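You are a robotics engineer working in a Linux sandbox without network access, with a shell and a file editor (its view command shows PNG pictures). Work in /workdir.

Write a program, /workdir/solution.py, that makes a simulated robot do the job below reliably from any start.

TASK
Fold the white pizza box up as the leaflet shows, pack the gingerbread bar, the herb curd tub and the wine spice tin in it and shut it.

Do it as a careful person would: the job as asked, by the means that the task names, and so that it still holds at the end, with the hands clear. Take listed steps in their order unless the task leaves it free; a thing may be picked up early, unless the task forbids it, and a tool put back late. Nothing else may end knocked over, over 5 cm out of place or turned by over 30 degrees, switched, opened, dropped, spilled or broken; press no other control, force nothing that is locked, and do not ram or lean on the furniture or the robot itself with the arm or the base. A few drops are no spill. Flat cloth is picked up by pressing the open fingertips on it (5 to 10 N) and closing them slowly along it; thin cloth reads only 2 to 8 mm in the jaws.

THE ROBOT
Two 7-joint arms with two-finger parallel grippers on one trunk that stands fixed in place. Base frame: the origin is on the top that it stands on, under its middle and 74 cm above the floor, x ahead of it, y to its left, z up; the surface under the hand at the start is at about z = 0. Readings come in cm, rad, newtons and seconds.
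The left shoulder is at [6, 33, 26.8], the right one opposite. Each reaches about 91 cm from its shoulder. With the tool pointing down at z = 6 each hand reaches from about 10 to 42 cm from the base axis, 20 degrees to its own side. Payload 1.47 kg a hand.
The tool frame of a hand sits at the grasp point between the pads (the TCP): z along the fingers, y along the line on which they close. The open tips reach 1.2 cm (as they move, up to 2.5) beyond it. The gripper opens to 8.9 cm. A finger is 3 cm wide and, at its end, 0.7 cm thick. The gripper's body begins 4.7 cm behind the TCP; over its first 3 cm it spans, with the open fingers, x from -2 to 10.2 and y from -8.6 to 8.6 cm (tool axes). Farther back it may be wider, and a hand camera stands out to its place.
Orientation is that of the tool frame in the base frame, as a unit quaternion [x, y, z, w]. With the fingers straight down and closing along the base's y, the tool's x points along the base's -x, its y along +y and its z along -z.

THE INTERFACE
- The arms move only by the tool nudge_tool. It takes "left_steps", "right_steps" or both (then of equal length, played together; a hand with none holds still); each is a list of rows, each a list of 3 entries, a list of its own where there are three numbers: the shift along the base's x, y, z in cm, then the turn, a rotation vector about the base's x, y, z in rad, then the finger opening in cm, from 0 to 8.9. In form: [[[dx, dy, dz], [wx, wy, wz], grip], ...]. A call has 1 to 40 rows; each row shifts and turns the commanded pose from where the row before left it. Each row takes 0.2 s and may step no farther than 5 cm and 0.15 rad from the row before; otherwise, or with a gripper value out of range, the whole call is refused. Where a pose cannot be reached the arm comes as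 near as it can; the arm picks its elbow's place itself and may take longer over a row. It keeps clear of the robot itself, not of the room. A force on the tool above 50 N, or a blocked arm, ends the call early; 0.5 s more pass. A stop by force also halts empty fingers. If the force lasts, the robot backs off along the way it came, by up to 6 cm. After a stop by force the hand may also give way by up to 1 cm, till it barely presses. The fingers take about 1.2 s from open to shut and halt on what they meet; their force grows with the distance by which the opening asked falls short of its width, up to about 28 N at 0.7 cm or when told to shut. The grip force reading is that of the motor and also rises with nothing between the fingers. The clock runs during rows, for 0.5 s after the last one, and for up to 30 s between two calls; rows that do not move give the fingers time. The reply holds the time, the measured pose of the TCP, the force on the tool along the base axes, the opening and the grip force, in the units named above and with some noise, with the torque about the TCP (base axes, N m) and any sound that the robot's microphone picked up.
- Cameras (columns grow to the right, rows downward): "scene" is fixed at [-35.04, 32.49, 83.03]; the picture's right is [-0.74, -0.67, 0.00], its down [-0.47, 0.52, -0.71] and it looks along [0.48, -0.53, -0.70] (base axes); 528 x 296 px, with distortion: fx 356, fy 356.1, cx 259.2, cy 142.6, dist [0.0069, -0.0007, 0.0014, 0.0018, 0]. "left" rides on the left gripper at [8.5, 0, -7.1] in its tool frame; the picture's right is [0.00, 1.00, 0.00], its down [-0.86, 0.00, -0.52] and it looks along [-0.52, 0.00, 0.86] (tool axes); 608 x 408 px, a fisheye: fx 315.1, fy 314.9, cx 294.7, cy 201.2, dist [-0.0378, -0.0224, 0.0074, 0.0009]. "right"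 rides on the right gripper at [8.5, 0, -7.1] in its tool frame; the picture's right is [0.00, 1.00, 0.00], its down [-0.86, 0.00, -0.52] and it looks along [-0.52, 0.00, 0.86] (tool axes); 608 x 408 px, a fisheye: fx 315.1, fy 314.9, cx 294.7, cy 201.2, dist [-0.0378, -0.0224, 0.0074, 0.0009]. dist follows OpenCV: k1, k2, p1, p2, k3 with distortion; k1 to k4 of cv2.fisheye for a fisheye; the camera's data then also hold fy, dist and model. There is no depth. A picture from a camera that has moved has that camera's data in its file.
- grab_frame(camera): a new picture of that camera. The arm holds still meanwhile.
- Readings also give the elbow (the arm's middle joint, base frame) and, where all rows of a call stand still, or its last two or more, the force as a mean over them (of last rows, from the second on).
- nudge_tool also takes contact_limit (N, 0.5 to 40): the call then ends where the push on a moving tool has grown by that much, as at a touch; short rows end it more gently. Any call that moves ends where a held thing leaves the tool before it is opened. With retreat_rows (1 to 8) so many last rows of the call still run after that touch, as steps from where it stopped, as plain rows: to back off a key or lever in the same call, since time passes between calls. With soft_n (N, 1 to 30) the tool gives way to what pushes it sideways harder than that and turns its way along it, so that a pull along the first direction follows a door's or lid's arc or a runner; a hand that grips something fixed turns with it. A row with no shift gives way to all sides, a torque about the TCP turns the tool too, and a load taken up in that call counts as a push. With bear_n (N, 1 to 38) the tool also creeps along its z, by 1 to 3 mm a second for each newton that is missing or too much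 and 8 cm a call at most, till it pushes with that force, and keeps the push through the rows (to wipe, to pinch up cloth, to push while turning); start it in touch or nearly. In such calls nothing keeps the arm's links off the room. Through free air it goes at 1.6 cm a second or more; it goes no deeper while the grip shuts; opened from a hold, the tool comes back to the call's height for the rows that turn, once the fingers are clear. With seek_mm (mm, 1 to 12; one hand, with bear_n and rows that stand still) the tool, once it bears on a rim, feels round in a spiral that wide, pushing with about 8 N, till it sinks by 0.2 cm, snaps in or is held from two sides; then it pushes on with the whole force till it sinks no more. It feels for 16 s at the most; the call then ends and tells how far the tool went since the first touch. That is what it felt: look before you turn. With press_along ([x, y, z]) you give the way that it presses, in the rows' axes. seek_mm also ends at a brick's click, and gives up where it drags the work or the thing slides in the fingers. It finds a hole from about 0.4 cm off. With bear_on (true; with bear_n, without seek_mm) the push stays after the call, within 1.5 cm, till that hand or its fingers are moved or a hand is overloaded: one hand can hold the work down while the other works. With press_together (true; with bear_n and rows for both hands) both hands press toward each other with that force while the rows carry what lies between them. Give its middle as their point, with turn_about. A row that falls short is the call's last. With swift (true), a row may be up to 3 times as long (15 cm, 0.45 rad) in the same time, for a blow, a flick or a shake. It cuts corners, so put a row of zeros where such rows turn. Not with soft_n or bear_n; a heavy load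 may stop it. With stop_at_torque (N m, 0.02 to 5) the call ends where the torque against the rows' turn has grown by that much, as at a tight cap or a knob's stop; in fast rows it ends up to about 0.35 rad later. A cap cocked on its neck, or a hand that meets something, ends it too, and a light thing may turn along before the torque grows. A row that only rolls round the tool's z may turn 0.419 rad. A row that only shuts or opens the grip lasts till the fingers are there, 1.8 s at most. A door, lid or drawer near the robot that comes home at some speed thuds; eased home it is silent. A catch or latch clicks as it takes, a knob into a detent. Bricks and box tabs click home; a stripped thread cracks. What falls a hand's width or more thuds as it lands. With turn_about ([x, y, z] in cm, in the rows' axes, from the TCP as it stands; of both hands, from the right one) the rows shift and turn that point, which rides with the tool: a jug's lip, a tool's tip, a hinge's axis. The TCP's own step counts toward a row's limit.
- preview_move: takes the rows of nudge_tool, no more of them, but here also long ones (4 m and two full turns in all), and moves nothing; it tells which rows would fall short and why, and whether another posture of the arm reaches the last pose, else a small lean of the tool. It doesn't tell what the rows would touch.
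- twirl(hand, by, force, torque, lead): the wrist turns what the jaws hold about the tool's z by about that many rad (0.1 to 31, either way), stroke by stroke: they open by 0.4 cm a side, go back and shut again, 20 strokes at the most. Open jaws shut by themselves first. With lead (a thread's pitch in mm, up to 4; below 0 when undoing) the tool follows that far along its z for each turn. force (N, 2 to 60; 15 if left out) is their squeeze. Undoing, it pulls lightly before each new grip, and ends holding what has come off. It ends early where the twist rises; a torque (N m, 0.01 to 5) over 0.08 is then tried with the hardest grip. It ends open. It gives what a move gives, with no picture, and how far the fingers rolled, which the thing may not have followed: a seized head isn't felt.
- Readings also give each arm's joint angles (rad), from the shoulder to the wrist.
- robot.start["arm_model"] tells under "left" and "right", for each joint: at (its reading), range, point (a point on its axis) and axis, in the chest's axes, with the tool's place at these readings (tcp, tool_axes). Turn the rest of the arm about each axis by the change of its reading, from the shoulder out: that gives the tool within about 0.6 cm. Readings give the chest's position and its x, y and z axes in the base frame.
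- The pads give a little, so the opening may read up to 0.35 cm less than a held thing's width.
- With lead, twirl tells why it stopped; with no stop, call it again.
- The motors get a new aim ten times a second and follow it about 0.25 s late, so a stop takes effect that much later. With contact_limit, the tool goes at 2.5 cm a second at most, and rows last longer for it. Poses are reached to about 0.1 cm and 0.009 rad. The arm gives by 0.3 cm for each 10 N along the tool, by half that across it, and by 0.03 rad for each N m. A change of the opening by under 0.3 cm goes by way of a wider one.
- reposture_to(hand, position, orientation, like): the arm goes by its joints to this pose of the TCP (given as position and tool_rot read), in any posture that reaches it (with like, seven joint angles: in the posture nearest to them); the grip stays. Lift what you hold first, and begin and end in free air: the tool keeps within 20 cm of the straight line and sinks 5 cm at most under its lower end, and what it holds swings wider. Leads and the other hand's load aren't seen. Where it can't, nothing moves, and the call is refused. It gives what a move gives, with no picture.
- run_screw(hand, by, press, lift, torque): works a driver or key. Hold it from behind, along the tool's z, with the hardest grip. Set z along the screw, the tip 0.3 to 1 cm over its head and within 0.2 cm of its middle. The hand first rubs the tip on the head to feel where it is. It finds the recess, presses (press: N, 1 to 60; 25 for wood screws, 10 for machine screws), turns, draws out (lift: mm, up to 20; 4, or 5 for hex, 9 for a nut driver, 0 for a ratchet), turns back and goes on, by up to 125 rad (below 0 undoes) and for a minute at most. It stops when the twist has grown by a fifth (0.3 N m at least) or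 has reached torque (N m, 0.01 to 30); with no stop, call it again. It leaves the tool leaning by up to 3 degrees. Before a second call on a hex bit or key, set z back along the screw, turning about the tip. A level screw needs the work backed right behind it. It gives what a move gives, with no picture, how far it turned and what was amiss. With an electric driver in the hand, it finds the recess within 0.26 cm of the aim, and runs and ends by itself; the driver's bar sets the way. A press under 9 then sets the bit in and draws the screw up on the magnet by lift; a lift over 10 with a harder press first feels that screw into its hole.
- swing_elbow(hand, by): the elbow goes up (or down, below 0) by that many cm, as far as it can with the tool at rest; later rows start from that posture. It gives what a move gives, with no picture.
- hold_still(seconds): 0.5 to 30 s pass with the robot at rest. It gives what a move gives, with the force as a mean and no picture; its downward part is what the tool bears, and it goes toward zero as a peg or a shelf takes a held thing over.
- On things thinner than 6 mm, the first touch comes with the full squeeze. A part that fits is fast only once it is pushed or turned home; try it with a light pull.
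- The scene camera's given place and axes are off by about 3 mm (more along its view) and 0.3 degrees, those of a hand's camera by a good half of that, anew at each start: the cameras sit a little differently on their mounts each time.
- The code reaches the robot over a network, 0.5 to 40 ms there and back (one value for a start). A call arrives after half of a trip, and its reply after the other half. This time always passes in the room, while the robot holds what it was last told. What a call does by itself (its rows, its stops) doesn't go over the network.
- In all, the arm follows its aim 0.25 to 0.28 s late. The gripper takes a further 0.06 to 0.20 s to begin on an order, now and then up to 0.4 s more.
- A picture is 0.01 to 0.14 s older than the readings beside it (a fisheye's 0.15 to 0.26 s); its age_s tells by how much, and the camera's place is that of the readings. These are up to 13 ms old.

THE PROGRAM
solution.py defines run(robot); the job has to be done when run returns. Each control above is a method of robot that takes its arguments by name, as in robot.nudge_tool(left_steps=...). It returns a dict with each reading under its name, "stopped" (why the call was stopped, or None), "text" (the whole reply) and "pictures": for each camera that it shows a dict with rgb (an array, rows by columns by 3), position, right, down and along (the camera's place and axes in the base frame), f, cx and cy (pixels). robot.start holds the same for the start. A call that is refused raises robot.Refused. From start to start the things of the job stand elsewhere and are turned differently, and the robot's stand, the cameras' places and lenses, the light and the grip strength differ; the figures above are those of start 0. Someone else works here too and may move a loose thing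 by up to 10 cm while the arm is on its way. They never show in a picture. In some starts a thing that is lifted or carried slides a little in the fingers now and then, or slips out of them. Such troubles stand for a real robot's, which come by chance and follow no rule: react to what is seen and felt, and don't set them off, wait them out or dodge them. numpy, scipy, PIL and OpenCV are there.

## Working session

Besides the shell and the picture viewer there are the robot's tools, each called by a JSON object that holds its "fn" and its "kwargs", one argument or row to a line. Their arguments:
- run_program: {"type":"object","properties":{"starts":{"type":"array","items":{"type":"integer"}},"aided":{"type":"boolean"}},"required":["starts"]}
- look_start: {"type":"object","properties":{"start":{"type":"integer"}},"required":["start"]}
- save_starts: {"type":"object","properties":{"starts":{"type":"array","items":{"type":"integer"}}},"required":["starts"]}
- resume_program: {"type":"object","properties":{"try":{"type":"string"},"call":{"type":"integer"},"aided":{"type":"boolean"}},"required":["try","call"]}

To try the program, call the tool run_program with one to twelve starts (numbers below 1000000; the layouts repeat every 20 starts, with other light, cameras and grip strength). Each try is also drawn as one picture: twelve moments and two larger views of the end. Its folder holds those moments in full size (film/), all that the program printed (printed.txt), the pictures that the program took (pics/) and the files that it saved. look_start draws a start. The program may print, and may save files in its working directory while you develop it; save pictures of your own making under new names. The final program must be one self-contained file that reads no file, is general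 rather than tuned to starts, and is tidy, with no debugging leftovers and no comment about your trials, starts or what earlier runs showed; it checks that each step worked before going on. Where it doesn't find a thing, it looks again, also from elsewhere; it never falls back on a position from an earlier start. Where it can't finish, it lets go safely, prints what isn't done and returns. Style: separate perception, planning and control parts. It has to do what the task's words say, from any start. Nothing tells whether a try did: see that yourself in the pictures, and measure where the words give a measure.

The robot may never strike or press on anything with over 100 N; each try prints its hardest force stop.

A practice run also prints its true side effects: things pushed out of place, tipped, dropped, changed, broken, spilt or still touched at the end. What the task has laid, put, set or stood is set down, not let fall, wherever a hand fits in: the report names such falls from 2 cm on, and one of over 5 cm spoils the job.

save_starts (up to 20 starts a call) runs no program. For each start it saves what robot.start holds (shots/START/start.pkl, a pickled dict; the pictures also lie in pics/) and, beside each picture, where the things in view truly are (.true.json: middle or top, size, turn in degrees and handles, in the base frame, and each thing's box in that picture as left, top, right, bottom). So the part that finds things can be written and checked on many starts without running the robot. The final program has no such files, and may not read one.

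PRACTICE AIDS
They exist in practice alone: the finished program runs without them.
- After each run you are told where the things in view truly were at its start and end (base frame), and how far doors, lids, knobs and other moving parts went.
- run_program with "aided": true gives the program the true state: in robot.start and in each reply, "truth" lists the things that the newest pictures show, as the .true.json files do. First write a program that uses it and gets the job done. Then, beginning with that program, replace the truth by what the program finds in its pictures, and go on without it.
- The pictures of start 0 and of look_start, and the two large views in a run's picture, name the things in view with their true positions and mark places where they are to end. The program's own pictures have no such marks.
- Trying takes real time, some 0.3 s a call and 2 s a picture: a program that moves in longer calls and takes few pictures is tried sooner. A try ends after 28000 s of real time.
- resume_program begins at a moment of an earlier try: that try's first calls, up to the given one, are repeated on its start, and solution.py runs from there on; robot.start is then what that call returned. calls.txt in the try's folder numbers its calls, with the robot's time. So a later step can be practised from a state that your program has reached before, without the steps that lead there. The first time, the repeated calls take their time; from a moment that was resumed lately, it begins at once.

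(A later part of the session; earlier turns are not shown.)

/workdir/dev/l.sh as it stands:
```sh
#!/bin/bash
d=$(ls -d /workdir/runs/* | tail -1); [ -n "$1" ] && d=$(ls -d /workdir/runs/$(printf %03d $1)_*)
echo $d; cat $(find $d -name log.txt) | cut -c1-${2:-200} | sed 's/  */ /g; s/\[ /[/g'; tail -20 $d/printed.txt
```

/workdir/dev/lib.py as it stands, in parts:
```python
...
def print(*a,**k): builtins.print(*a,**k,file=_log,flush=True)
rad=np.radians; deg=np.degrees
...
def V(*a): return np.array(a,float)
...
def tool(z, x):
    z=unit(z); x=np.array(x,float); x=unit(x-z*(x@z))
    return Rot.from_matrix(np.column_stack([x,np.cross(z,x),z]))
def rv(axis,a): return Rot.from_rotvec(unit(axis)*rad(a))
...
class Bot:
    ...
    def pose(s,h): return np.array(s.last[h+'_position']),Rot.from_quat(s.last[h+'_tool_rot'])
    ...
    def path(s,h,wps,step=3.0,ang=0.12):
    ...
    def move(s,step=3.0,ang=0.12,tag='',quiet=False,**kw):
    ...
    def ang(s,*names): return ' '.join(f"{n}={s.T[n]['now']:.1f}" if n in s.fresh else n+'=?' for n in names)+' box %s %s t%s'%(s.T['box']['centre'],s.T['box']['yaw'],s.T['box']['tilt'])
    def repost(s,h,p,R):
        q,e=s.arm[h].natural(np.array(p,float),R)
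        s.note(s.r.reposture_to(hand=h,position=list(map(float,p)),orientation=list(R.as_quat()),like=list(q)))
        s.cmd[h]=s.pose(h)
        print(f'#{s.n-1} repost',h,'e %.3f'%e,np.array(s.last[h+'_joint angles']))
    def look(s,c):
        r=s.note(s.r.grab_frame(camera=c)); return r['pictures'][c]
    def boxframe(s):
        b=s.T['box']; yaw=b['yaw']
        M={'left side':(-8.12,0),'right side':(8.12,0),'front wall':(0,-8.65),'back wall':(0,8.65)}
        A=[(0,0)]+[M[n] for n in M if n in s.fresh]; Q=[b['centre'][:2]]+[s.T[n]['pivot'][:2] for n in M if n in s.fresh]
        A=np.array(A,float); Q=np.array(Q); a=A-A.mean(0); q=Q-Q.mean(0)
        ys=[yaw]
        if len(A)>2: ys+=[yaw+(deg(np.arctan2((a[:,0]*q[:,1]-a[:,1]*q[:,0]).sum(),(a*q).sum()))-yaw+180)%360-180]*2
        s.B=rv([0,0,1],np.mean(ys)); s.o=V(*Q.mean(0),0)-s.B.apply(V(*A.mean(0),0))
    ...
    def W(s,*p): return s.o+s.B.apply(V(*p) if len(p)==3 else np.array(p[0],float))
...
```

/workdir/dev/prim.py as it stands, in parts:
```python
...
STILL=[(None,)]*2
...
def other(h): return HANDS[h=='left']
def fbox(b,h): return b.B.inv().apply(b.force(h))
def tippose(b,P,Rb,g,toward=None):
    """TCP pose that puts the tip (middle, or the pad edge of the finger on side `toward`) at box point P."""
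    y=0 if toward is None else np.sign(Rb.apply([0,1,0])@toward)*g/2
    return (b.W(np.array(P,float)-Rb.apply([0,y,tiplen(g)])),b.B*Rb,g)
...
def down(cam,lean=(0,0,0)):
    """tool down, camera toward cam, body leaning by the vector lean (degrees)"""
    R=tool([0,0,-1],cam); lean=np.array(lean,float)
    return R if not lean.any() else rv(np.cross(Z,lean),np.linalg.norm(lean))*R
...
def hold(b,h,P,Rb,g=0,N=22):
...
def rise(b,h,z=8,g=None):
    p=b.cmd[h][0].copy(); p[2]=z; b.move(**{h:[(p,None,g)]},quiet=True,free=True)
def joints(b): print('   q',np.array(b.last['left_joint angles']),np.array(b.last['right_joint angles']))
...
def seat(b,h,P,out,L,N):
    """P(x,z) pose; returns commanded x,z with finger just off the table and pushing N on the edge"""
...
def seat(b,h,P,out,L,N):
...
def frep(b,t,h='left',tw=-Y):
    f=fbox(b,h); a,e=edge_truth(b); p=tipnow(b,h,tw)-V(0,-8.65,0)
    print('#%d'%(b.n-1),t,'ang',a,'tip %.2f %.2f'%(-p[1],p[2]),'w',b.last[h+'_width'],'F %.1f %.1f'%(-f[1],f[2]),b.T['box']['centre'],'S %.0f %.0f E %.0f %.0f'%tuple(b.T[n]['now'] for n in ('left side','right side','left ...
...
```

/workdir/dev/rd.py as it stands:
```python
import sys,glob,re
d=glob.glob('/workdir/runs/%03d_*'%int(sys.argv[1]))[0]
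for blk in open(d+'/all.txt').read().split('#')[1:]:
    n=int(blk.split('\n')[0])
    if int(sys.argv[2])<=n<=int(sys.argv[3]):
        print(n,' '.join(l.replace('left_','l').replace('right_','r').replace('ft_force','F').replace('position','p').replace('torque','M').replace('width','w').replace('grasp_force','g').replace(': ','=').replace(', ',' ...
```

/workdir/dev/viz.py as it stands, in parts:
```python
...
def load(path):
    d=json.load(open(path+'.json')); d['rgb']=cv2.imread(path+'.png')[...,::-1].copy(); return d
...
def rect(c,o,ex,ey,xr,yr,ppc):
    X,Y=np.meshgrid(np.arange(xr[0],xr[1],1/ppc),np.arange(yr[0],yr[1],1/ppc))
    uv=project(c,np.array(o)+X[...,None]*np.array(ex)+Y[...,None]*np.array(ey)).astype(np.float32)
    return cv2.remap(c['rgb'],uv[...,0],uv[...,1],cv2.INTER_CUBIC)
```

```bash
cd /workdir
cat >> dev/prim.py <<'E'
def side(b,sg,yp,yf,hp,hf,lean,FM=21):
    h='left' if sg>0 else 'right'; o=other(h); name='left side' if sg<0 else 'right side'
    out=V(sg,0,0); g=4.5; Rb=down(Y*sg,out*6); H=V(sg*8.1,yp,0); Rh=down(-Y*sg,-out*lean)
    def holder(p):
        hold(b,o,p,Rh,0,31); f=fbox(b,o)
        b.move(**{o:[(b.cmd[o][0]+b.B.apply(out*(.07*(f@out+7))),)]+STILL},quiet=True); print('  bias',fbox(b,o))
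    holder(hp)
    def P(x,z): return tippose(b,H+x*out+z*Z,Rb,g,out)
    for k in range(4):
        x,z0=seat(b,h,P,out,4.85,14)
        b.move(**{h:[P(r*np.cos(rad(a)),z0+r*np.sin(rad(a))) for a,r in ((4,x),(14,x-.1),(28,x-.1),(42,x-.05),(52,x))]},quiet=True); s=b.ang(name); f=fbox(b,h)
        b.move(**{h:[P(4.0,3.6),P(5.7,3.3)]},quiet=True); print('  ',f,s,b.ang(name))
        if np.linalg.norm(f)>3 or k: break
    if hf!=hp: rise(b,o,3.7); holder(hf)
    H=V(sg*8.1,yf,0); g=2.5
    def A(a,r=3.9): return P(r*np.cos(rad(a))+.15*np.sin(rad(a)),.15+r*np.sin(rad(a))-.15*np.cos(rad(a)))
    b.move(**{h:[P(5.7,2),P(5.7,2),P(5.6,.25)]},step=1.5,quiet=True)
    b.move(**{h:[P(4.1,.25),P(3.8,1.1),P(3.4,1.9),P(2.8,2.6),P(2.1,3.1)]+[A(a) for a in (75,90,105,120,130,140,150,158)]+STILL},step=.6,tag='fold')
    print('  ',b.ang(name)); a=158
    if np.linalg.norm(fbox(b,h))<2: raise SystemError('lost')
    for k in range(8):
        f=np.linalg.norm(fbox(b,h))
        if f>FM: break
        a+=np.clip((FM+2-f)*.6,2,7)
        b.move(**{h:[A(a,3.9+(a-158)*.02)]+STILL},step=.2,quiet=True); print('   a %.0f'%a,fbox(b,h),b.ang(name))
    for w in ([A(a) for a in (160,140,125,110,95,80)],[A(80),P(1.2,7)]): b.move(**{h:w},step=1,quiet=True,free=True)
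    print('  ',b.ang(name))
E
sed -n '/^def run/,$p' solution.py > tmp/run.py; cat dev/lib.py dev/prim.py tmp/run.py > solution.py
```

```text
(no output)
```

{"fn": "run_program", "kwargs": {
  "starts": [1],
  "aided": true
}}

```text
start 1: the program ran to its end; ended at 263 s after 138 calls; force stops 0; side effects: pbox is still touched; pbox left side is still touched; picture: runs/033_start1/film.png
truly, at the start (base frame, cm): white pizza box middle [16.6, -8.4, 0.2], turned -174.0 degrees; gingerbread bar middle [33.4, -47.8, 1.0], turned 51.0 degrees; white pizza box inside top [16.7, -8.6, 0.3], turned -174.0 degrees; herb curd tub middle [19.0, 18.1, 1.3], turned 158.0 degrees; wine spice tin middle [33.4, 19.9, 1.1], turned -19.0 degrees; leaflet middle [49.8, -11.4, 13.3], turned -93.0 degrees; white pizza box left front ear middle [26.0, 3.9, 0.2], turned to -0.0 degrees (shut 90.0, open 0.0); white pizza box left lid wing middle [28.4, -29.2, 0.2], turned to 0.0 degrees (shut 90.0, open 0.0); white pizza box left back ear middle [28.3, -18.2, 0.2], turned to 0.0 degrees (shut 90.0, open 0.0); white pizza box left side middle [27.1, -7.3, 0.2], turned to 0.0 degrees (shut 90.0, open 0.0); white pizza box lid middle [18.9, -29.9, 0.2], turned to 0.0 degrees (shut 90.0, open 0.0); white pizza box back wall middle [17.8, -19.4, 0.2], turned to -0.0 degrees (shut 90.0, open 0.0); white pizza box lid flap middle [19.9, -39.9, 0.2], turned to 0.0 degrees (shut 90.0, open 0.0); white pizza box front wall middle [15.5, 2.6, 0.2], turned to -0.0 degrees (shut 90.0, open 0.0); white pizza box wall top middle [15.2, 5.4, 0.2], turned to -0.0 degrees (shut 90.0, open 0.0); white pizza box inner wall middle [14.9, 8.0, 0.2], turned to 0.0 degrees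 (shut 90.0, open 0.0)
truly, at the end (base frame, cm): white pizza box middle [21.0, -8.0, 0.2], turned -176.0 degrees; gingerbread bar middle [33.4, -47.8, 1.0], turned 51.0 degrees; white pizza box inside top [21.0, -8.2, 0.3], turned -176.0 degrees; herb curd tub middle [19.0, 18.1, 1.3], turned 158.0 degrees; wine spice tin middle [33.4, 19.9, 1.1], turned -19.0 degrees; white pizza box left back ear middle [27.1, -16.3, 2.5], turned to 82.3 degrees (shut 90.0, open 0.0); white pizza box back wall middle [21.7, -19.1, 0.2], turned to 0.2 degrees (shut 90.0, open 0.0); white pizza box left side middle [29.2, -7.5, 2.6], turned to 89.9 degrees (shut 90.0, open 0.0); white pizza box inner wall middle [20.4, 1.8, 6.2], turned to 32.5 degrees (shut 90.0, open 0.0); white pizza box right back ear middle [16.1, -17.0, 2.5], turned to 83.0 degrees (shut 90.0, open 0.0); white pizza box left front ear middle [25.7, 0.8, 2.6], turned to 87.1 degrees (shut 90.0, open 0.0); white pizza box wall top middle [20.3, 3.6, 4.2], turned to 53.5 degrees (shut 90.0, open 0.0); white pizza box front wall middle [20.4, 2.2, 2.0], turned to 50.6 degrees (shut 90.0, open 0.0); white pizza box right side middle [12.9, -8.5, 2.6], turned to 90.0 degrees (shut 90.0, open 0.0); white pizza box right front ear middle [15.3, 0.1, 2.6], turned to 87.3 degrees (shut 90.0, open 0.0); white pizza box lid middle [22.4, -29.6, 0.2], turned to -0.2 degrees (shut 90.0, open 0.0)
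truly, parts that move: white pizza box left front ear turns from 90 (shut) to 0 (open) degrees: -0 at the start, -78.9 to 156.1 on the way, 87.1 at the end; white pizza box left lid wing turns from 90 (shut) to 0 (open) degrees: 0 at the start, 0 to 0.2 on the way, 0.2 at the end; white pizza box left back ear turns from 90 (shut) to 0 (open) degrees: 0 at the start, -78.9 to 159.7 on the way, 82.3 at the end; white pizza box left side turns from 90 (shut) to 0 (open) degrees: 0 at the start, 0 to 161.2 on the way, 89.9 at the end; white pizza box lid turns from 90 (shut) to 0 (open) degrees: 0 at the start, -0.4 to 0.1 on the way, -0.2 at the end; white pizza box back wall turns from 90 (shut) to 0 (open) degrees: -0 at the start, -0.2 to 0.4 on the way, 0.2 at the end; white pizza box lid flap turns from 90 (shut) to 0 (open) degrees: 0 at the start, 0 to 0 on the way, 0 at the end; white pizza box front wall turns from 90 (shut) to 0 (open) degrees: -0 at the start, -0.2 to 90.6 on the way, 50.6 at the end
```

```bash
cd /workdir; dev/l.sh | grep -v "repost\|drag"
```

```text
/workdir/runs/033_start1
BW=0 FW=-0 IW=0 LBE=0 LFE=0 LLW=0 LS=0 Ld=-0 RFE=0 WT=0 box [19.8, -5.6, 0.2] -178.0 t0
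hold left (2.5, 0) d 1.35 [-0.54 -6.99 27.9 ] [1.19 0.18 0.15 2.52 -0.56 0.46 0.3 ]
 bias [8.41 -8.59 31.9 ]
 seat 0 x 3.80 z 0.13 [-15.69 0.64 -0.6 ] [-12.85 -0.03 0.49]
 [-11.7 3.1 5.8] left side=48.0 box [19.8, -5.6, 0.1] -178.0 t0 left side=19.4 box [19.8, -5.6, 0.2] -178.0 t0
hold left (6, -3) d 1.22 [0.37 -6.82 28.7 ] [1.21 0.1 0.21 2.63 -0.56 0.45 0.39]
 bias [8. -5.88 29.5 ]
#33 fold r [-3.99 2.97 5.03] e0.80 F [-5.9 4.4 14. ] w 2.6 | o [7. -6. 29.] 
 left side=145.1 box [19.9, -5.6, 0.1] -178.0 t0
 a 162 [-7.15 4.55 13.4 ] left side=150.0 box [19.9, -5.6, 0.1] -178.0 t0
 a 167 [-7.44 4.76 9.7 ] left side=158.5 box [19.9, -5.6, 0.1] -178.0 t0
 a 173 [-8.38 6.59 16.6 ] left side=160.6 box [19.9, -5.6, 0.1] -178.0 t0
 a 175 [-7.71 5.67 17. ] left side=160.7 box [19.9, -5.6, 0.1] -178.0 t0
 a 177 [-7.53 8.06 22.4 ] left side=161.2 box [19.9, -5.6, 0.1] -178.0 t0
 left side=93.3 box [19.9, -5.7, 0.2] -178.0 t0
BW=0 FW=0 IW=0 LBE=-42 LFE=-41 LS=93 RBE=0 RFE=0 RLW=0 RS=0 WT=0 box [20.0, -5.6, 0.2] -178.0 t0
hold right (-1, 3) d 1.29 [2.54 1.32 31.1 ] [0.73 0.03 0.12 2.68 0.4 0.71 -1.09]
 bias [-9.94 5.22 26.9 ]
 seat 0 x 3.80 z 0.22 [14.56 1.64 -1.1 ] [12.92 4.44 0.27]
 [14.48 -4.16 8.2 ] right side=45.8 box [20.0, -5.5, 0.1] -178.0 t0 right side=18.8 box [20.0, -5.5, 0.1] -178.0 t0
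hold right (-4, -2) d 0.87 [4.82 3.85 29.9 ] [0.74 0.15 0.14 2.5 0.35 0.71 -1. ]
 bias [-2.13 2.37 21.4 ]
#61 fold l [3.72 4.57 4.89] e0.55 F [3.4 -3.6 10.8] w 2.53 | o [3. -1. 20.] 
 right side=138.9 box [21.0, -5.5, 0.1] -177.0 t0
 a 165 [5.03 -5.56 15.2 ] right side=144.4 box [21.0, -5.5, 0.1] -177.0 t0
 a 168 [5.73 -5.58 18. ] right side=148.4 box [21.0, -5.5, 0.1] -177.0 t0
 a 170 [5.76 -4.48 15. ] right side=152.5 box [21.1, -5.5, 0.1] -177.0 t0
 a 174 [3.85 -4.82 15.3 ] right side=159.1 box [21.1, -5.5, 0.1] -177.0 t0
 a 178 [7.99 -6.85 19.6 ] right side=160.5 box [21.1, -5.5, 0.1] -177.0 t0
 right side=91.2 box [21.1, -5.5, 0.2] -177.0 t0
# 71 BW=0 FW=0 IW=0 LBE=-41 LFE=-41 LS=93 RBE=-38 RFE=-38 RLW=0 RS=91 WT=0 box [21.0, -5.7, 0.2] -177.0 t0
hold left (0, -5) d 0.43 [-0.67 -1.27 7.1 ] [1.01 0.1 0.14 2.62 -0.04 0.42 1.24]
#80 slide l [-0.34 -9.87 2.71] e0.50 F [1.6 2.7 6.3] w 0.0 | o [0. 0. -0.] 
BW=-0 FW=0 IW=0 LBE=-41 LFE=-41 LS=93 Ld=0 RBE=-38 RFE=-37 RS=91 WT=0 box [21.2, -2.9, 0.2] -178.0 t0
hold right (0, 7.5) d 0.44 [-0.3 2.51 11.7 ] [0.81 -0.17 0.19 2.95 0.1 0.36 0.86]
#88 ear l [-4.95 -5.46 3.39] e0.48 F [0.8 0.2 -0.6] w 0.0 | o [-1. 1. 11.] 
 left front ear=156.1 left side=88.1 -> left front ear=80.8 left side=88.1 box [21.2, -2.8, 0.2] -178.0 t0
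#91 ear l [5.16 -5.4 3.42] e0.37 F [0.2 0.6 0.1] w 0.0 | o [-0. 1. 10.] 
 right front ear=158.1 right side=85.4 -> right front ear=84.4 right side=86.2 box [21.2, -2.8, 0.2] -178.0 t0
BW=0 FW=0 IW=0 LBE=-41 LFE=81 LS=88 Ld=-0 RBE=-37 RFE=84 RS=86 WT=0 box [21.2, -2.9, 0.2] -178.0 t0
hold left (0, -11) d 0.22 [1.64 -4.17 13.3 ] [0.91 -0.13 0.13 2.9 0.04 0.38 1.05]
#100 ear r [-5.09 5.05 3.64] e0.09 F [0.1 -0.3 0.8] w 0.02 | o [1. -3. 14.] 
 left back ear=159.7 left side=89.0 -> left back ear=82.6 left side=88.7 box [21.2, -2.9, 0.2] -178.0 t0
#103 ear r [5.21 5.08 3.6 ] e0.07 F [-0.8 0.5 1. ] w 0.02 | o [2. -2. 12.] 
 right back ear=161.1 right side=87.5 -> right back ear=83.3 right side=86.9 box [21.2, -2.9, 0.2] -178.0 t0
# 107 BW=-0 FW=0 IW=0 LBE=83 LFE=81 LS=89 Ld=0 RBE=83 RFE=84 RS=87 WT=0 box [21.2, -2.9, 0.2] -178.0 t0
hold left (0, -4) d 0.13 [4.19 -2.87 12.3 ] [0.96 0.05 0.17 2.68 -0.02 0.42 1.19]
#111 slide l [1.02 3.89 2.73] e0.49 F [0.5 -1.8 5.9] w 0.0 | o [-0. -0. -1.] 
BW=0 FW=0 IW=0 LBE=82 LFE=80 LS=89 Ld=-0 RBE=83 RFE=84 RS=87 WT=0 box [20.9, -8.1, 0.2] -177.0 t0
hold right (-3, 6) d 0.98 [4.63 4.58 23.8 ] [0.63 -0.07 0.08 2.79 0.27 0.64 2. ]
# 120 BW=0 FW=0 IW=0 LBE=82 LFE=80 LLW=0 LS=88 Ld=-0 RBE=83 RS=87 WT=0 box [20.9, -8.1, 0.2] -177.0 t0
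 seat 2 x 9.45 z 0.41 [-1.38 -11.85 1.1 ] [-4.26 -18.9 0.07]
#126 curl ang [-0.2 16. 41.4] tip 7.96 4.32 w 5.19 F 9.1 8.1 [20.9, -8.2, 0.2] S 88 87 E 80 84 
#127 rest ang [-0. 3. 15.5] tip 11.41 3.79 w 5.02 F 0.5 0.0 [20.9, -8.2, 0.2] S 88 87 E 80 84 
 q [0.92 -0.3 -0.05 2.93 0.13 0.43 0.8 ] [0.63 -0.07 0.08 2.79 0.27 0.64 2. ]
#129 up ang [76.5 16.9 40.9] tip -0.36 7.41 w 0.0 F 1.1 2.4 [20.9, -8.4, 0.1] S 88 86 E 88 88 
#130 (-3.2, 6.4) ang [90.6 30.1 47.8] tip -3.26 6.24 w 0.0 F 2.2 2.4 [20.9, -8.4, 0.1] S 88 86 E 90 91 
#131 (-3.9, 5.2) ang [90.6 48.2 48. ] tip -3.99 5.17 w 0.0 F 0.9 3.3 [20.9, -8.4, 0.1] S 88 86 E 90 92 
#132 (-3.9, 4.2) ang [90.5 64.8 48.8] tip -4.00 4.15 w 0.0 F 0.3 4.2 [20.9, -8.4, 0.1] S 88 87 E 90 93 
#133 (-3.5, 3.2) ang [90.3 77.7 52.1] tip -3.74 3.25 w 0.0 F -0.9 3.1 [20.9, -8.4, 0.1] S 89 88 E 90 93 
#134 (-2.8, 2.4) ang [89.3 95.6 53.8] tip -3.21 2.56 w 0.0 F -2.7 6.3 [20.9, -8.3, 0.1] S 90 90 E 90 91 
#135 (-2, 1.9) ang [88.7 96.8 62.1] tip -2.83 2.39 w 0.0 F -8.6 9.3 [21.0, -8.2, 0.1] S 90 90 E 90 90 
#136 (-1.2, 1.7) ang [88.7 96.8 62.1] tip -2.54 2.43 w 0.0 F -14.4 9.6 [21.0, -8.0, 0.1] S 90 90 E 90 90 
#138 rest ang [50.6 53.5 32.5] tip -3.96 9.84 w 0.0 F 0.3 0.1 [21.0, -8.0, 0.2] S 90 90 E 87 87 
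```

```bash
cd /workdir
cat >> dev/prim.py <<'E'
def front2(b,x0=-4.4,L=10.35):
    out=-Y; H=V(x0,-8.65,0)
    def P(x,z,lean=0,e=-1):
        R=down(-Y,out*lean-X*lean); return tippose(b,H+x*out+z*Z-R.apply(X)*1.5*e,R,0)
    b.move(left=[P(L+1.5,4,8)]*5+[P(L+1.5,.45,8)],quiet=True); joints(b)
    for w in ([(9.6,.45,8),(9,1.8,8),(8.3,3.1,8)],[(6.6,5.0,8),(4.3,6.4,6),(1.5,7.2,3),(-1,7.6)]):
        b.move(left=[P(*q) for q in w],step=.6,quiet=True); frep(b,w[-1])
    if b.T['front wall']['now']<30: return
    for w in ([(-2.6,7.3),(-3.9,6.4)],[(-3.7,5.7,0,1)],[(-3.6,4.6,0,1),(-3.2,3.3,0,1)],[(-2.5,2.3,0,1)],[(-1.8,1.7,0,1)],[(-1.3,1.7,0,1)],[(-.8,1.7,0,1)],[(-.3,1.7,0,1)],[(.1,1.7,0,1)]):
        b.move(left=[P(*q) for q in w]+STILL,step=.6,quiet=True); frep(b,w[-1])
        if np.linalg.norm(fbox(b,'left'))>16: break
    b.look('left')
    b.move(left=[P(*q,0,1) for q in ((-3,2.0),(-4.5,4),(-5,7),(-4,10))],step=1,quiet=True); frep(b,'rest')
E
cat dev/lib.py dev/prim.py - > solution.py <<'E'
def run(robot):
    b=Bot(robot); b.look('left'); b.boxframe(); b.grip['right']=0
    p=b.cmd['right'][0]
    b.move(left=[(b.W(-4.4,-22,10),b.B*down(-Y,-X*8-Y*8),0)],quiet=True); joints(b)
    front2(b)
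E
```

```text
(no output)
```

{"fn": "resume_program", "kwargs": {
  "try": "033_start1",
  "call": 127,
  "aided": true
}}

```text
start 1: the program ran to its end; ended at 262 s after 11 calls; force stops 0; side effects: pbox is still touched; pbox inner is still touched; pbox left side is still touched; picture: runs/034_start1/film.png
truly, at the start (base frame, cm): white pizza box middle [16.6, -8.4, 0.2], turned -174.0 degrees; gingerbread bar middle [33.4, -47.8, 1.0], turned 51.0 degrees; white pizza box inside top [16.7, -8.6, 0.3], turned -174.0 degrees; herb curd tub middle [19.0, 18.1, 1.3], turned 158.0 degrees; wine spice tin middle [33.4, 19.9, 1.1], turned -19.0 degrees; leaflet middle [49.8, -11.4, 13.3], turned -93.0 degrees; white pizza box left front ear middle [26.0, 3.9, 0.2], turned to -0.0 degrees (shut 90.0, open 0.0); white pizza box left lid wing middle [28.4, -29.2, 0.2], turned to 0.0 degrees (shut 90.0, open 0.0); white pizza box left back ear middle [28.3, -18.2, 0.2], turned to 0.0 degrees (shut 90.0, open 0.0); white pizza box left side middle [27.1, -7.3, 0.2], turned to 0.0 degrees (shut 90.0, open 0.0); white pizza box lid middle [18.9, -29.9, 0.2], turned to 0.0 degrees (shut 90.0, open 0.0); white pizza box back wall middle [17.8, -19.4, 0.2], turned to -0.0 degrees (shut 90.0, open 0.0); white pizza box lid flap middle [19.9, -39.9, 0.2], turned to 0.0 degrees (shut 90.0, open 0.0); white pizza box front wall middle [15.5, 2.6, 0.2], turned to -0.0 degrees (shut 90.0, open 0.0); white pizza box wall top middle [15.2, 5.4, 0.2], turned to -0.0 degrees (shut 90.0, open 0.0); white pizza box inner wall middle [14.9, 8.0, 0.2], turned to 0.0 degrees (shut 90.0, open 0.0)
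truly, at the end (base frame, cm): white pizza box middle [21.0, -8.1, 0.2], turned -177.0 degrees; gingerbread bar middle [33.4, -47.8, 1.0], turned 51.0 degrees; white pizza box inside top [21.0, -8.3, 0.3], turned -177.0 degrees; herb curd tub middle [19.0, 18.1, 1.3], turned 158.0 degrees; white pizza box left back ear middle [27.0, -16.5, 2.6], turned to 82.3 degrees (shut 90.0, open 0.0); white pizza box inner wall middle [20.6, -2.0, 5.1], turned to 36.3 degrees (shut 90.0, open 0.0); white pizza box back wall middle [21.6, -19.2, 0.2], turned to 0.4 degrees (shut 90.0, open 0.0); white pizza box left side middle [29.2, -7.7, 2.6], turned to 88.2 degrees (shut 90.0, open 0.0); white pizza box left front ear middle [25.8, 0.5, 2.6], turned to 89.2 degrees (shut 90.0, open 0.0); white pizza box wall top middle [20.5, 0.6, 5.1], turned to 62.9 degrees (shut 90.0, open 0.0); white pizza box front wall middle [20.5, 0.7, 2.6], turned to 85.1 degrees (shut 90.0, open 0.0); white pizza box right back ear middle [15.9, -17.0, 2.7], turned to 83.0 degrees (shut 90.0, open 0.0); white pizza box right front ear middle [15.2, 0.0, 2.7], turned to 89.1 degrees (shut 90.0, open 0.0); white pizza box right side middle [12.7, -8.6, 2.6], turned to 87.5 degrees (shut 90.0, open 0.0); white pizza box lid middle [22.1, -29.7, 0.2], turned to -0.4 degrees (shut 90.0, open 0.0); white pizza box left lid wing middle [31.7, -29.5, 0.2], turned to 0.2 degrees (shut 90.0, open 0.0)
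truly, parts that move: white pizza box left front ear turns from 90 (shut) to 0 (open) degrees: -0 at the start, -78.9 to 156.1 on the way, 89.2 at the end; white pizza box left lid wing turns from 90 (shut) to 0 (open) degrees: 0 at the start, 0 to 0.2 on the way, 0.2 at the end; white pizza box left back ear turns from 90 (shut) to 0 (open) degrees: 0 at the start, -78.9 to 159.7 on the way, 82.3 at the end; white pizza box left side turns from 90 (shut) to 0 (open) degrees: 0 at the start, 0 to 161.2 on the way, 88.2 at the end; white pizza box lid turns from 90 (shut) to 0 (open) degrees: 0 at the start, -0.4 to 0.1 on the way, -0.4 at the end; white pizza box back wall turns from 90 (shut) to 0 (open) degrees: -0 at the start, -0.2 to 0.4 on the way, 0.4 at the end; white pizza box lid flap turns from 90 (shut) to 0 (open) degrees: 0 at the start, 0 to 0 on the way, 0 at the end; white pizza box front wall turns from 90 (shut) to 0 (open) degrees: -0 at the start, -0.2 to 90.6 on the way, 85.1 at the end
```

```bash
cd /workdir; dev/l.sh 34 260| grep -v "repost\|drag"
```

```text
/workdir/runs/034_start1
 q [0.61 -0.51 0.08 2.92 0.35 0.77 2.05] [0.63 -0.07 0.08 2.79 0.27 0.64 2. ]
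 q [0.69 -0.19 0.05 2.95 0.52 0.43 1.88] [0.63 -0.07 0.08 2.79 0.27 0.64 2. ]
#4 (8.3, 3.1, 8) ang [8.5 11.9 30.4] tip 9.87 2.89 w 0.0 F 1.2 -0.2 [21.0, -8.1, 0.2] S 88 87 E 80 84 
#5 (-1, 7.6) ang [87.2 11.4 27. ] tip 0.50 7.52 w 0.0 F 1.5 0.6 [21.0, -8.1, 0.2] S 88 86 E 89 89 
#6 (-3.9, 6.4) ang [90.6 35.6 40.6] tip -2.50 6.48 w 0.0 F 1.4 3.3 [21.0, -8.1, 0.2] S 88 86 E 90 91 
#7 (-3.7, 5.7, 0, 1) ang [90.5 49.1 37.5] tip -5.28 5.78 w 0.0 F 1.1 1.2 [21.0, -8.1, 0.2] S 88 86 E 90 92 
#8 (-3.2, 3.3, 0, 1) ang [89.8 70.1 47.2] tip -5.11 3.80 w 0.0 F -2.0 7.5 [21.0, -8.1, 0.1] S 88 87 E 90 93 
#9 (-2.5, 2.3, 0, 1) ang [89.7 73.8 47.2] tip -5.05 3.56 w 0.0 F -5.6 21.0 [21.0, -8.1, 0.1] S 88 88 E 90 93 
#11 l [-4.31 -2.61 7.53] e4.94 F [1.4 -4. -0.6] w 0.0 | o [2. 5. 22.] ['left hand out of reach, approached as far as the arm can: row 7 (row 7: the arm would meet the other arm; short by 0.8 cm and 0.0 ']
#11 rest ang [85.1 62.9 36.3] tip -6.02 5.09 w 0.0 F 4.0 -0.6 [21.0, -8.1, 0.2] S 88 88 E 89 89 ['left hand out of reach, approached as far as the arm can: row 7 (row 7: the arm would meet the other']
```

```bash
cd /workdir; python3 dev/rd.py 34 6 11; grep -A18 "^#9$" runs/034_start1/all.txt | grep -v "^left_\|^right_\|^chest" | cut -c1-400; python3 - <<'E'
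import cv2,glob,numpy as np
a=cv2.rotate(cv2.imread(sorted(glob.glob('/workdir/runs/034_start1/pics/*left.png'))[-1]),cv2.ROTATE_180)
cv2.imwrite('/workdir/tmp/a.png',cv2.resize(a,None,fx=1.5,fy=1.5,interpolation=cv2.INTER_CUBIC))
E
```

```text
6 time_s=255.0 lp=[25.05,-1.79,8.92] lF=[-0.2,1.4,3.3] lM=[0.02,-0.04,-0.05] lw=0.0 lg=22.0 rp=[25.01,-14.01,2.65] rF=[-1.5,-4.8,21.7] rM=[-0.05,-0.24,-0.02] rw=0.0 rg=22.4
7 time_s=256.9 lp=[25.23,-4.56,8.22] lF=[0.8,1.1,1.2] lM=[0.02,-0.01,-0.05] lw=0.0 lg=21.5 rp=[25.01,-14.01,2.65] rF=[-1.2,-3.7,21.6] rM=[-0.02,-0.27,-0.06] rw=0.0 rg=22.8
8 time_s=258.9 lp=[25.23,-4.37,6.24] lF=[-0.6,-2.0,7.5] lM=[-0.17,-0.03,-0.01] lw=0.0 lg=22.3 rp=[25.01,-13.99,2.64] rF=[-2.5,-2.9,22.9] rM=[-0.21,-0.26,-0.07] rw=0.0 rg=22.5
9 time_s=260.4 lp=[25.35,-4.25,6.0] lF=[-2.9,-5.8,21.0] lM=[-0.39,-0.16,-0.01] lw=0.0 lg=22.1 rp=[25.0,-13.92,2.64] rF=[-1.9,-0.7,22.9] rM=[-0.9,-0.25,-0.29] rw=0.0 rg=21.9
10 
11 time_s=262.3 lp=[25.11,-5.32,7.53] lF=[-1.6,3.9,-0.6] lM=[-0.14,-0.03,0.06] lw=0.0 lg=22.1 rp=[25.03,-13.96,2.66] rF=[-1.3,-5.5,22.5] rM=[0.22,-0.17,0.08] rw=0.0 rg=23.0
#9
time_s: 260.4
```

View /workdir/tmp/a.png

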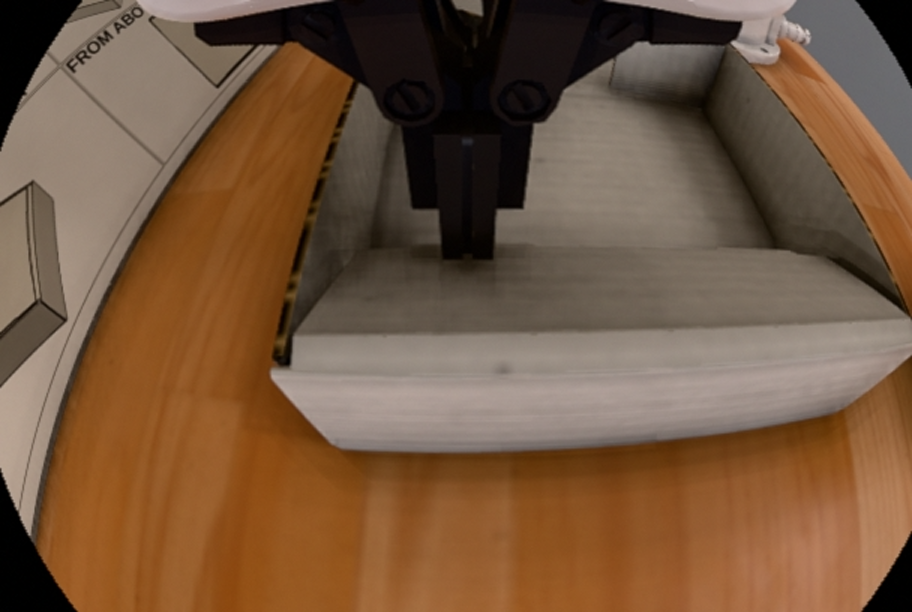

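```bash
cd /workdir
cat dev/viz.py; cat dev/lib.py dev/prim.py - > solution.py <<'E'
def run(robot):
    b=Bot(robot)
    b.move(right=[(b.cmd['right'][0]*V(1,1,0)+V(0,0,34),)],left=[(b.cmd['left'][0]*V(1,1,0)+V(0,0,34),)],quiet=True)
    b.move(right=[(V(30,-18,34),)],left=[(V(30,25,34),)],quiet=True)
    b.repost('right',V(26,-18,12),down(X))
    b.repost('left',V(26,12,22),tool(V(0,-1,-.15),Z))
    out=[]
    for yaw,g in ((0,0),(-90,0),(-90,8.9)):
        b.move(right=[(None,down(rv(Z,yaw).apply(X)),g)]+STILL*3,quiet=True)
        p=b.look('left'); out.append((p,b.pose('right')[0],b.pose('right')[1].as_quat(),b.last['right_joint angles']))
    pickle.dump(out,open('views.pkl','wb'))
E
```

```text
import cv2,numpy as np,json
def load(path):
    d=json.load(open(path+'.json')); d['rgb']=cv2.imread(path+'.png')[...,::-1].copy(); return d
def project(c,P):
    P=np.asarray(P,float); d=P-np.array(c['position'])
    x=d@np.array(c['right']); y=d@np.array(c['down']); z=d@np.array(c['along'])
    k=c['dist']
    if c['model']=='fisheye':
        r=np.hypot(x,y)+1e-9; th=np.arctan2(r,z); t2=th*th
        s=th*(1+t2*(k[0]+t2*(k[1]+t2*(k[2]+t2*k[3]))))/r
        u,v=x*s,y*s
    else:
        u,v=x/z,y/z; r2=u*u+v*v; s=1+r2*(k[0]+r2*(k[1]+r2*k[4]))
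        u,v=u*s+2*k[2]*u*v+k[3]*(r2+2*u*u), v*s+k[2]*(r2+2*v*v)+2*k[3]*u*v
    return np.stack([c['f']*u+c['cx'],c['fy']*v+c['cy']],-1)
def rect(c,o,ex,ey,xr,yr,ppc):
    X,Y=np.meshgrid(np.arange(xr[0],xr[1],1/ppc),np.arange(yr[0],yr[1],1/ppc))
    uv=project(c,np.array(o)+X[...,None]*np.array(ex)+Y[...,None]*np.array(ey)).astype(np.float32)
    return cv2.remap(c['rgb'],uv[...,0],uv[...,1],cv2.INTER_CUBIC)
```

{"fn": "run_program", "kwargs": {
  "starts": [1],
  "aided": true
}}

```text
start 1: the program crashed; ended at 8 s after 4 calls; force stops 0; side effects: none; picture: runs/035_start1/film.png
truly, at the start (base frame, cm): white pizza box middle [16.6, -8.4, 0.2], turned -174.0 degrees; gingerbread bar middle [33.4, -47.8, 1.0], turned 51.0 degrees; white pizza box inside top [16.7, -8.6, 0.3], turned -174.0 degrees; herb curd tub middle [19.0, 18.1, 1.3], turned 158.0 degrees; wine spice tin middle [33.4, 19.9, 1.1], turned -19.0 degrees; leaflet middle [49.8, -11.4, 13.3], turned -93.0 degrees; white pizza box left front ear middle [26.0, 3.9, 0.2], turned to -0.0 degrees (shut 90.0, open 0.0); white pizza box left lid wing middle [28.4, -29.2, 0.2], turned to 0.0 degrees (shut 90.0, open 0.0); white pizza box left back ear middle [28.3, -18.2, 0.2], turned to 0.0 degrees (shut 90.0, open 0.0); white pizza box left side middle [27.1, -7.3, 0.2], turned to 0.0 degrees (shut 90.0, open 0.0); white pizza box lid middle [18.9, -29.9, 0.2], turned to 0.0 degrees (shut 90.0, open 0.0); white pizza box back wall middle [17.8, -19.4, 0.2], turned to -0.0 degrees (shut 90.0, open 0.0); white pizza box lid flap middle [19.9, -39.9, 0.2], turned to 0.0 degrees (shut 90.0, open 0.0); white pizza box front wall middle [15.5, 2.6, 0.2], turned to -0.0 degrees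 (shut 90.0, open 0.0); white pizza box wall top middle [15.2, 5.4, 0.2], turned to -0.0 degrees (shut 90.0, open 0.0); white pizza box inner wall middle [14.9, 8.0, 0.2], turned to 0.0 degrees (shut 90.0, open 0.0)
truly, at the end (base frame, cm): white pizza box middle [16.6, -8.4, 0.2], turned -174.0 degrees; gingerbread bar middle [33.4, -47.8, 1.0], turned 51.0 degrees; white pizza box inside top [16.7, -8.6, 0.3], turned -174.0 degrees; herb curd tub middle [19.0, 18.1, 1.3], turned 158.0 degrees; wine spice tin middle [33.4, 19.9, 1.1], turned -19.0 degrees; white pizza box left back ear middle [28.3, -18.2, 0.2], turned to 0.0 degrees (shut 90.0, open 0.0); white pizza box back wall middle [17.8, -19.4, 0.2], turned to -0.0 degrees (shut 90.0, open 0.0); white pizza box left side middle [27.1, -7.3, 0.2], turned to 0.0 degrees (shut 90.0, open 0.0); white pizza box left lid wing middle [28.4, -29.2, 0.2], turned to 0.0 degrees (shut 90.0, open 0.0); white pizza box lid middle [18.9, -29.9, 0.2], turned to 0.0 degrees (shut 90.0, open 0.0); white pizza box right back ear middle [7.3, -20.4, 0.2], turned to 0.0 degrees (shut 90.0, open 0.0); leaflet middle [49.8, -11.4, 13.3], turned -93.0 degrees; white pizza box right lid wing middle [9.4, -31.2, 0.2], turned to 0.0 degrees (shut 90.0, open 0.0); white pizza box right side middle [6.1, -9.5, 0.2], turned to 0.0 degrees (shut 90.0, open 0.0); white pizza box left front ear middle [26.0, 3.9, 0.2], turned to -0.0 degrees (shut 90.0, open 0.0); white pizza box lid flap middle [19.9, -39.9, 0.2], turned to 0.0 degrees (shut 90.0, open 0.0)
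truly, parts that move: white pizza box left front ear turns from 90 (shut) to 0 (open) degrees: -0 at the start, -0 to -0 on the way, -0 at the end; white pizza box left lid wing turns from 90 (shut) to 0 (open) degrees: 0 at the start, 0 to 0 on the way, 0 at the end; white pizza box left back ear turns from 90 (shut) to 0 (open) degrees: 0 at the start, 0 to 0 on the way, 0 at the end; white pizza box left side turns from 90 (shut) to 0 (open) degrees: 0 at the start, 0 to 0 on the way, 0 at the end; white pizza box lid turns from 90 (shut) to 0 (open) degrees: 0 at the start, 0 to 0 on the way, 0 at the end; white pizza box back wall turns from 90 (shut) to 0 (open) degrees: -0 at the start, -0 to -0 on the way, -0 at the end; white pizza box lid flap turns from 90 (shut) to 0 (open) degrees: 0 at the start, 0 to 0 on the way, 0 at the end; white pizza box front wall turns from 90 (shut) to 0 (open) degrees: -0 at the start, -0 to -0 on the way, -0 at the end
Traceback (most recent call last):
  File "solution.py", line 436, in run
    b.repost('left',V(26,12,22),tool(V(0,-1,-.15),Z))
    ~~~~~~~~^^^^^^^^^^^^^^^^^^^^^^^^^^^^^^^^^^^^^^^^^
  File "solution.py", line 117, in repost
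    s.note(s.r.reposture_to(hand=h,position=list(map(float,p)),orientation=list(R.as_quat()),like=list(q)))
           ~~~~~~~~~~~~~~~~^^^^^^^^^^^^^^^^^^^^^^^^^^^^^^^^^^^^^^^^^^^^^^^^^^^^^^^^^^^^^^^^^^^^^^^^^^^^^^^
Refused: it found no way there; nothing moved
```

```bash
cd /workdir; cat dev/lib.py dev/prim.py - > solution.py <<'E'
def run(robot):
    b=Bot(robot)
    b.move(right=[(b.cmd['right'][0]*V(1,1,0)+V(0,0,34),)],left=[(b.cmd['left'][0]*V(1,1,0)+V(0,0,34),)],quiet=True)
    b.move(right=[(V(30,-18,34),)],left=[(V(30,18,34),)],quiet=True)
    b.repost('right',V(26,-18,14),down(X))
    b.repost('left',V(26,0,26),down(Y))
    b.move(left=[(V(26,-2,24),down(Y,Y*35))])
    out=[]
    for yaw,g in ((0,0),(-90,0),(0,8.9)):
        b.move(right=[(None,down(rv(Z,yaw).apply(X)),g)]+STILL*3,quiet=True)
        p=b.look('left'); out.append((p,b.pose('right')[0],b.pose('right')[1].as_quat(),b.last['right_joint angles']))
    pickle.dump(out,open('views.pkl','wb'))
E
```

```text
(no output)
```

{"fn": "run_program", "kwargs": {
  "starts": [1],
  "aided": true
}}

```text
start 1: the program crashed; ended at 15 s after 5 calls; force stops 0; side effects: none; picture: runs/036_start1/film.png
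truly, at the start (base frame, cm): white pizza box middle [16.6, -8.4, 0.2], turned -174.0 degrees; gingerbread bar middle [33.4, -47.8, 1.0], turned 51.0 degrees; white pizza box inside top [16.7, -8.6, 0.3], turned -174.0 degrees; herb curd tub middle [19.0, 18.1, 1.3], turned 158.0 degrees; wine spice tin middle [33.4, 19.9, 1.1], turned -19.0 degrees; leaflet middle [49.8, -11.4, 13.3], turned -93.0 degrees; white pizza box left front ear middle [26.0, 3.9, 0.2], turned to -0.0 degrees (shut 90.0, open 0.0); white pizza box left lid wing middle [28.4, -29.2, 0.2], turned to 0.0 degrees (shut 90.0, open 0.0); white pizza box left back ear middle [28.3, -18.2, 0.2], turned to 0.0 degrees (shut 90.0, open 0.0); white pizza box left side middle [27.1, -7.3, 0.2], turned to 0.0 degrees (shut 90.0, open 0.0); white pizza box lid middle [18.9, -29.9, 0.2], turned to 0.0 degrees (shut 90.0, open 0.0); white pizza box back wall middle [17.8, -19.4, 0.2], turned to -0.0 degrees (shut 90.0, open 0.0); white pizza box lid flap middle [19.9, -39.9, 0.2], turned to 0.0 degrees (shut 90.0, open 0.0); white pizza box front wall middle [15.5, 2.6, 0.2], turned to -0.0 degrees (shut 90.0, open 0.0); white pizza box wall top middle [15.2, 5.4, 0.2], turned to -0.0 degrees (shut 90.0, open 0.0); white pizza box inner wall middle [14.9, 8.0, 0.2], turned to 0.0 degrees (shut 90.0, open 0.0)
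truly, at the end (base frame, cm): white pizza box middle [16.6, -8.4, 0.2], turned -174.0 degrees; gingerbread bar middle [33.4, -47.8, 1.0], turned 51.0 degrees; white pizza box inside top [16.7, -8.6, 0.3], turned -174.0 degrees; herb curd tub middle [19.0, 18.1, 1.3], turned 158.0 degrees; wine spice tin middle [33.4, 19.9, 1.1], turned -19.0 degrees; white pizza box left back ear middle [28.3, -18.2, 0.2], turned to 0.0 degrees (shut 90.0, open 0.0); white pizza box back wall middle [17.8, -19.4, 0.2], turned to -0.0 degrees (shut 90.0, open 0.0); white pizza box left side middle [27.1, -7.3, 0.2], turned to 0.0 degrees (shut 90.0, open 0.0); white pizza box left lid wing middle [28.4, -29.2, 0.2], turned to 0.0 degrees (shut 90.0, open 0.0); white pizza box lid middle [18.9, -29.9, 0.2], turned to 0.0 degrees (shut 90.0, open 0.0); white pizza box right back ear middle [7.3, -20.4, 0.2], turned to 0.0 degrees (shut 90.0, open 0.0); white pizza box left front ear middle [26.0, 3.9, 0.2], turned to -0.0 degrees (shut 90.0, open 0.0); leaflet middle [49.8, -11.4, 13.3], turned -93.0 degrees; white pizza box right lid wing middle [9.4, -31.2, 0.2], turned to 0.0 degrees (shut 90.0, open 0.0); white pizza box right side middle [6.1, -9.5, 0.2], turned to 0.0 degrees (shut 90.0, open 0.0); white pizza box front wall middle [15.5, 2.6, 0.2], turned to -0.0 degrees (shut 90.0, open 0.0)
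truly, parts that move: white pizza box left front ear turns from 90 (shut) to 0 (open) degrees: -0 at the start, -0 to -0 on the way, -0 at the end; white pizza box left lid wing turns from 90 (shut) to 0 (open) degrees: 0 at the start, 0 to 0 on the way, 0 at the end; white pizza box left back ear turns from 90 (shut) to 0 (open) degrees: 0 at the start, 0 to 0 on the way, 0 at the end; white pizza box left side turns from 90 (shut) to 0 (open) degrees: 0 at the start, 0 to 0 on the way, 0 at the end; white pizza box lid turns from 90 (shut) to 0 (open) degrees: 0 at the start, 0 to 0 on the way, 0 at the end; white pizza box back wall turns from 90 (shut) to 0 (open) degrees: -0 at the start, -0 to -0 on the way, -0 at the end; white pizza box lid flap turns from 90 (shut) to 0 (open) degrees: 0 at the start, 0 to 0 on the way, 0 at the end; white pizza box front wall turns from 90 (shut) to 0 (open) degrees: -0 at the start, -0 to -0 on the way, -0 at the end
Traceback (most recent call last):
  File "solution.py", line 437, in run
    b.move(left=[(V(26,-2,24),down(Y,Y*35))])
    ~~~~~~^^^^^^^^^^^^^^^^^^^^^^^^^^^^^^^^^^^
  File "solution.py", line 106, in move
    if not quiet or bad or 'heard' in s.last['text'] or 'click' in s.last['text']: print(f'#{s.n-1} {tag} {h[0]}',s.inbox(h),'e%.2f'%np.linalg.norm(s.pose(h)[0]-v[1][0]),'F',np.round(s.B.inv().apply(s.force(h)),1),'w',s.last[h+'_width'],'| o',np.round(s.B.inv().apply(s.force(HANDS[h=='left'])),0),'STOP' if s.last['stopped'] else '',[e[:130] for e in s.extra() if 'as much as was asked' not in e and 'stops so far' not in e] or '')
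                                                                                                                  ~~~~~~~^^^
  File "solution.py", line 130, in inbox
    def inbox(s,h): return s.B.inv().apply(s.pose(h)[0]-s.o)
                           ^^^
AttributeError: 'Bot' object has no attribute 'B'
```

```bash
cd /workdir; dev/l.sh; cat > tmp/hv.py <<'E'
import pickle,sys,glob,cv2,numpy as np
sys.path.insert(0,'dev'); from viz import *
from scipy.spatial.transform import Rotation as Rot
o=pickle.load(open(glob.glob('runs/036*/**/views.pkl',recursive=True)[0],'rb')); ims=[]
for c,p,q,j in o:
    R=Rot.from_quat(q); ax=R.apply([1,0,0]); ax=ax if abs(ax[0])>.7 else R.apply([0,1,0]); S=16
    im=rect(c,p,ax,R.apply([0,0,1]),(-13,13),(-30,4),S); im=np.ascontiguousarray((255*(im/255.)**.6).astype(np.uint8)[...,::-1])
    for x in range(-12,13,2): cv2.line(im,((x+13)*S,0),((x+13)*S,9999),(0,0,255) if x==0 else (0,200,0),1); cv2.putText(im,str(x),((x+13)*S,12),0,.35,(255,0,0))
    for z in range(-28,4,4): cv2.line(im,(0,(z+30)*S),(999,(z+30)*S),(0,200,0),1); cv2.putText(im,str(z),(0,(z+30)*S),0,.35,(255,0,0))
    ims.append(im)
cv2.imwrite('tmp/a.png',np.hstack(ims))
E
python3 tmp/hv.py
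```

```text
/workdir/runs/036_start1
#3 repost right e 0.000 [0.62 -0.7 0.02 2.9 0.02 0.94 0.62]
#4 repost left e 0.000 [0.96 -0.3 0.06 2.25 0.02 1.19 2.58]
Traceback (most recent call last):
  File "solution.py", line 437, in run
    b.move(left=[(V(26,-2,24),down(Y,Y*35))])
    ~~~~~~^^^^^^^^^^^^^^^^^^^^^^^^^^^^^^^^^^^
  File "solution.py", line 106, in move
    if not quiet or bad or 'heard' in s.last['text'] or 'click' in s.last['text']: print(f'#{s.n-1} {tag} {h[0]}',s.inbox(h),'e%.2f'%np.linalg.norm(s.pose(h)[0]-v[1][0]),'F',np.round(s.B.inv().apply(s.force(h)),1),'w',s.last[h+'_width'],'| o',np.round(s.B.inv().apply(s.force(HANDS[h=='left'])),0),'STOP' if s.last['stopped'] else '',[e[:130] for e in s.extra() if 'as much as was asked' not in e and 'stops so far' not in e] or '')
                                                                                                                  ~~~~~~~^^^
  File "solution.py", line 130, in inbox
    def inbox(s,h): return s.B.inv().apply(s.pose(h)[0]-s.o)
                           ^^^
AttributeError: 'Bot' object has no attribute 'B'Traceback (most recent call last):
  File "/workdir/tmp/hv.py", line 4, in <module>
    o=pickle.load(open(glob.glob('runs/036*/**/views.pkl',recursive=True)[0],'rb')); ims=[]
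                       ~~~~~~~~~~~~~~~~~~~~~~~~~~~~~~~~~~~~~~~~~~~~~~~~~~^^^
IndexError: list index out of range
```

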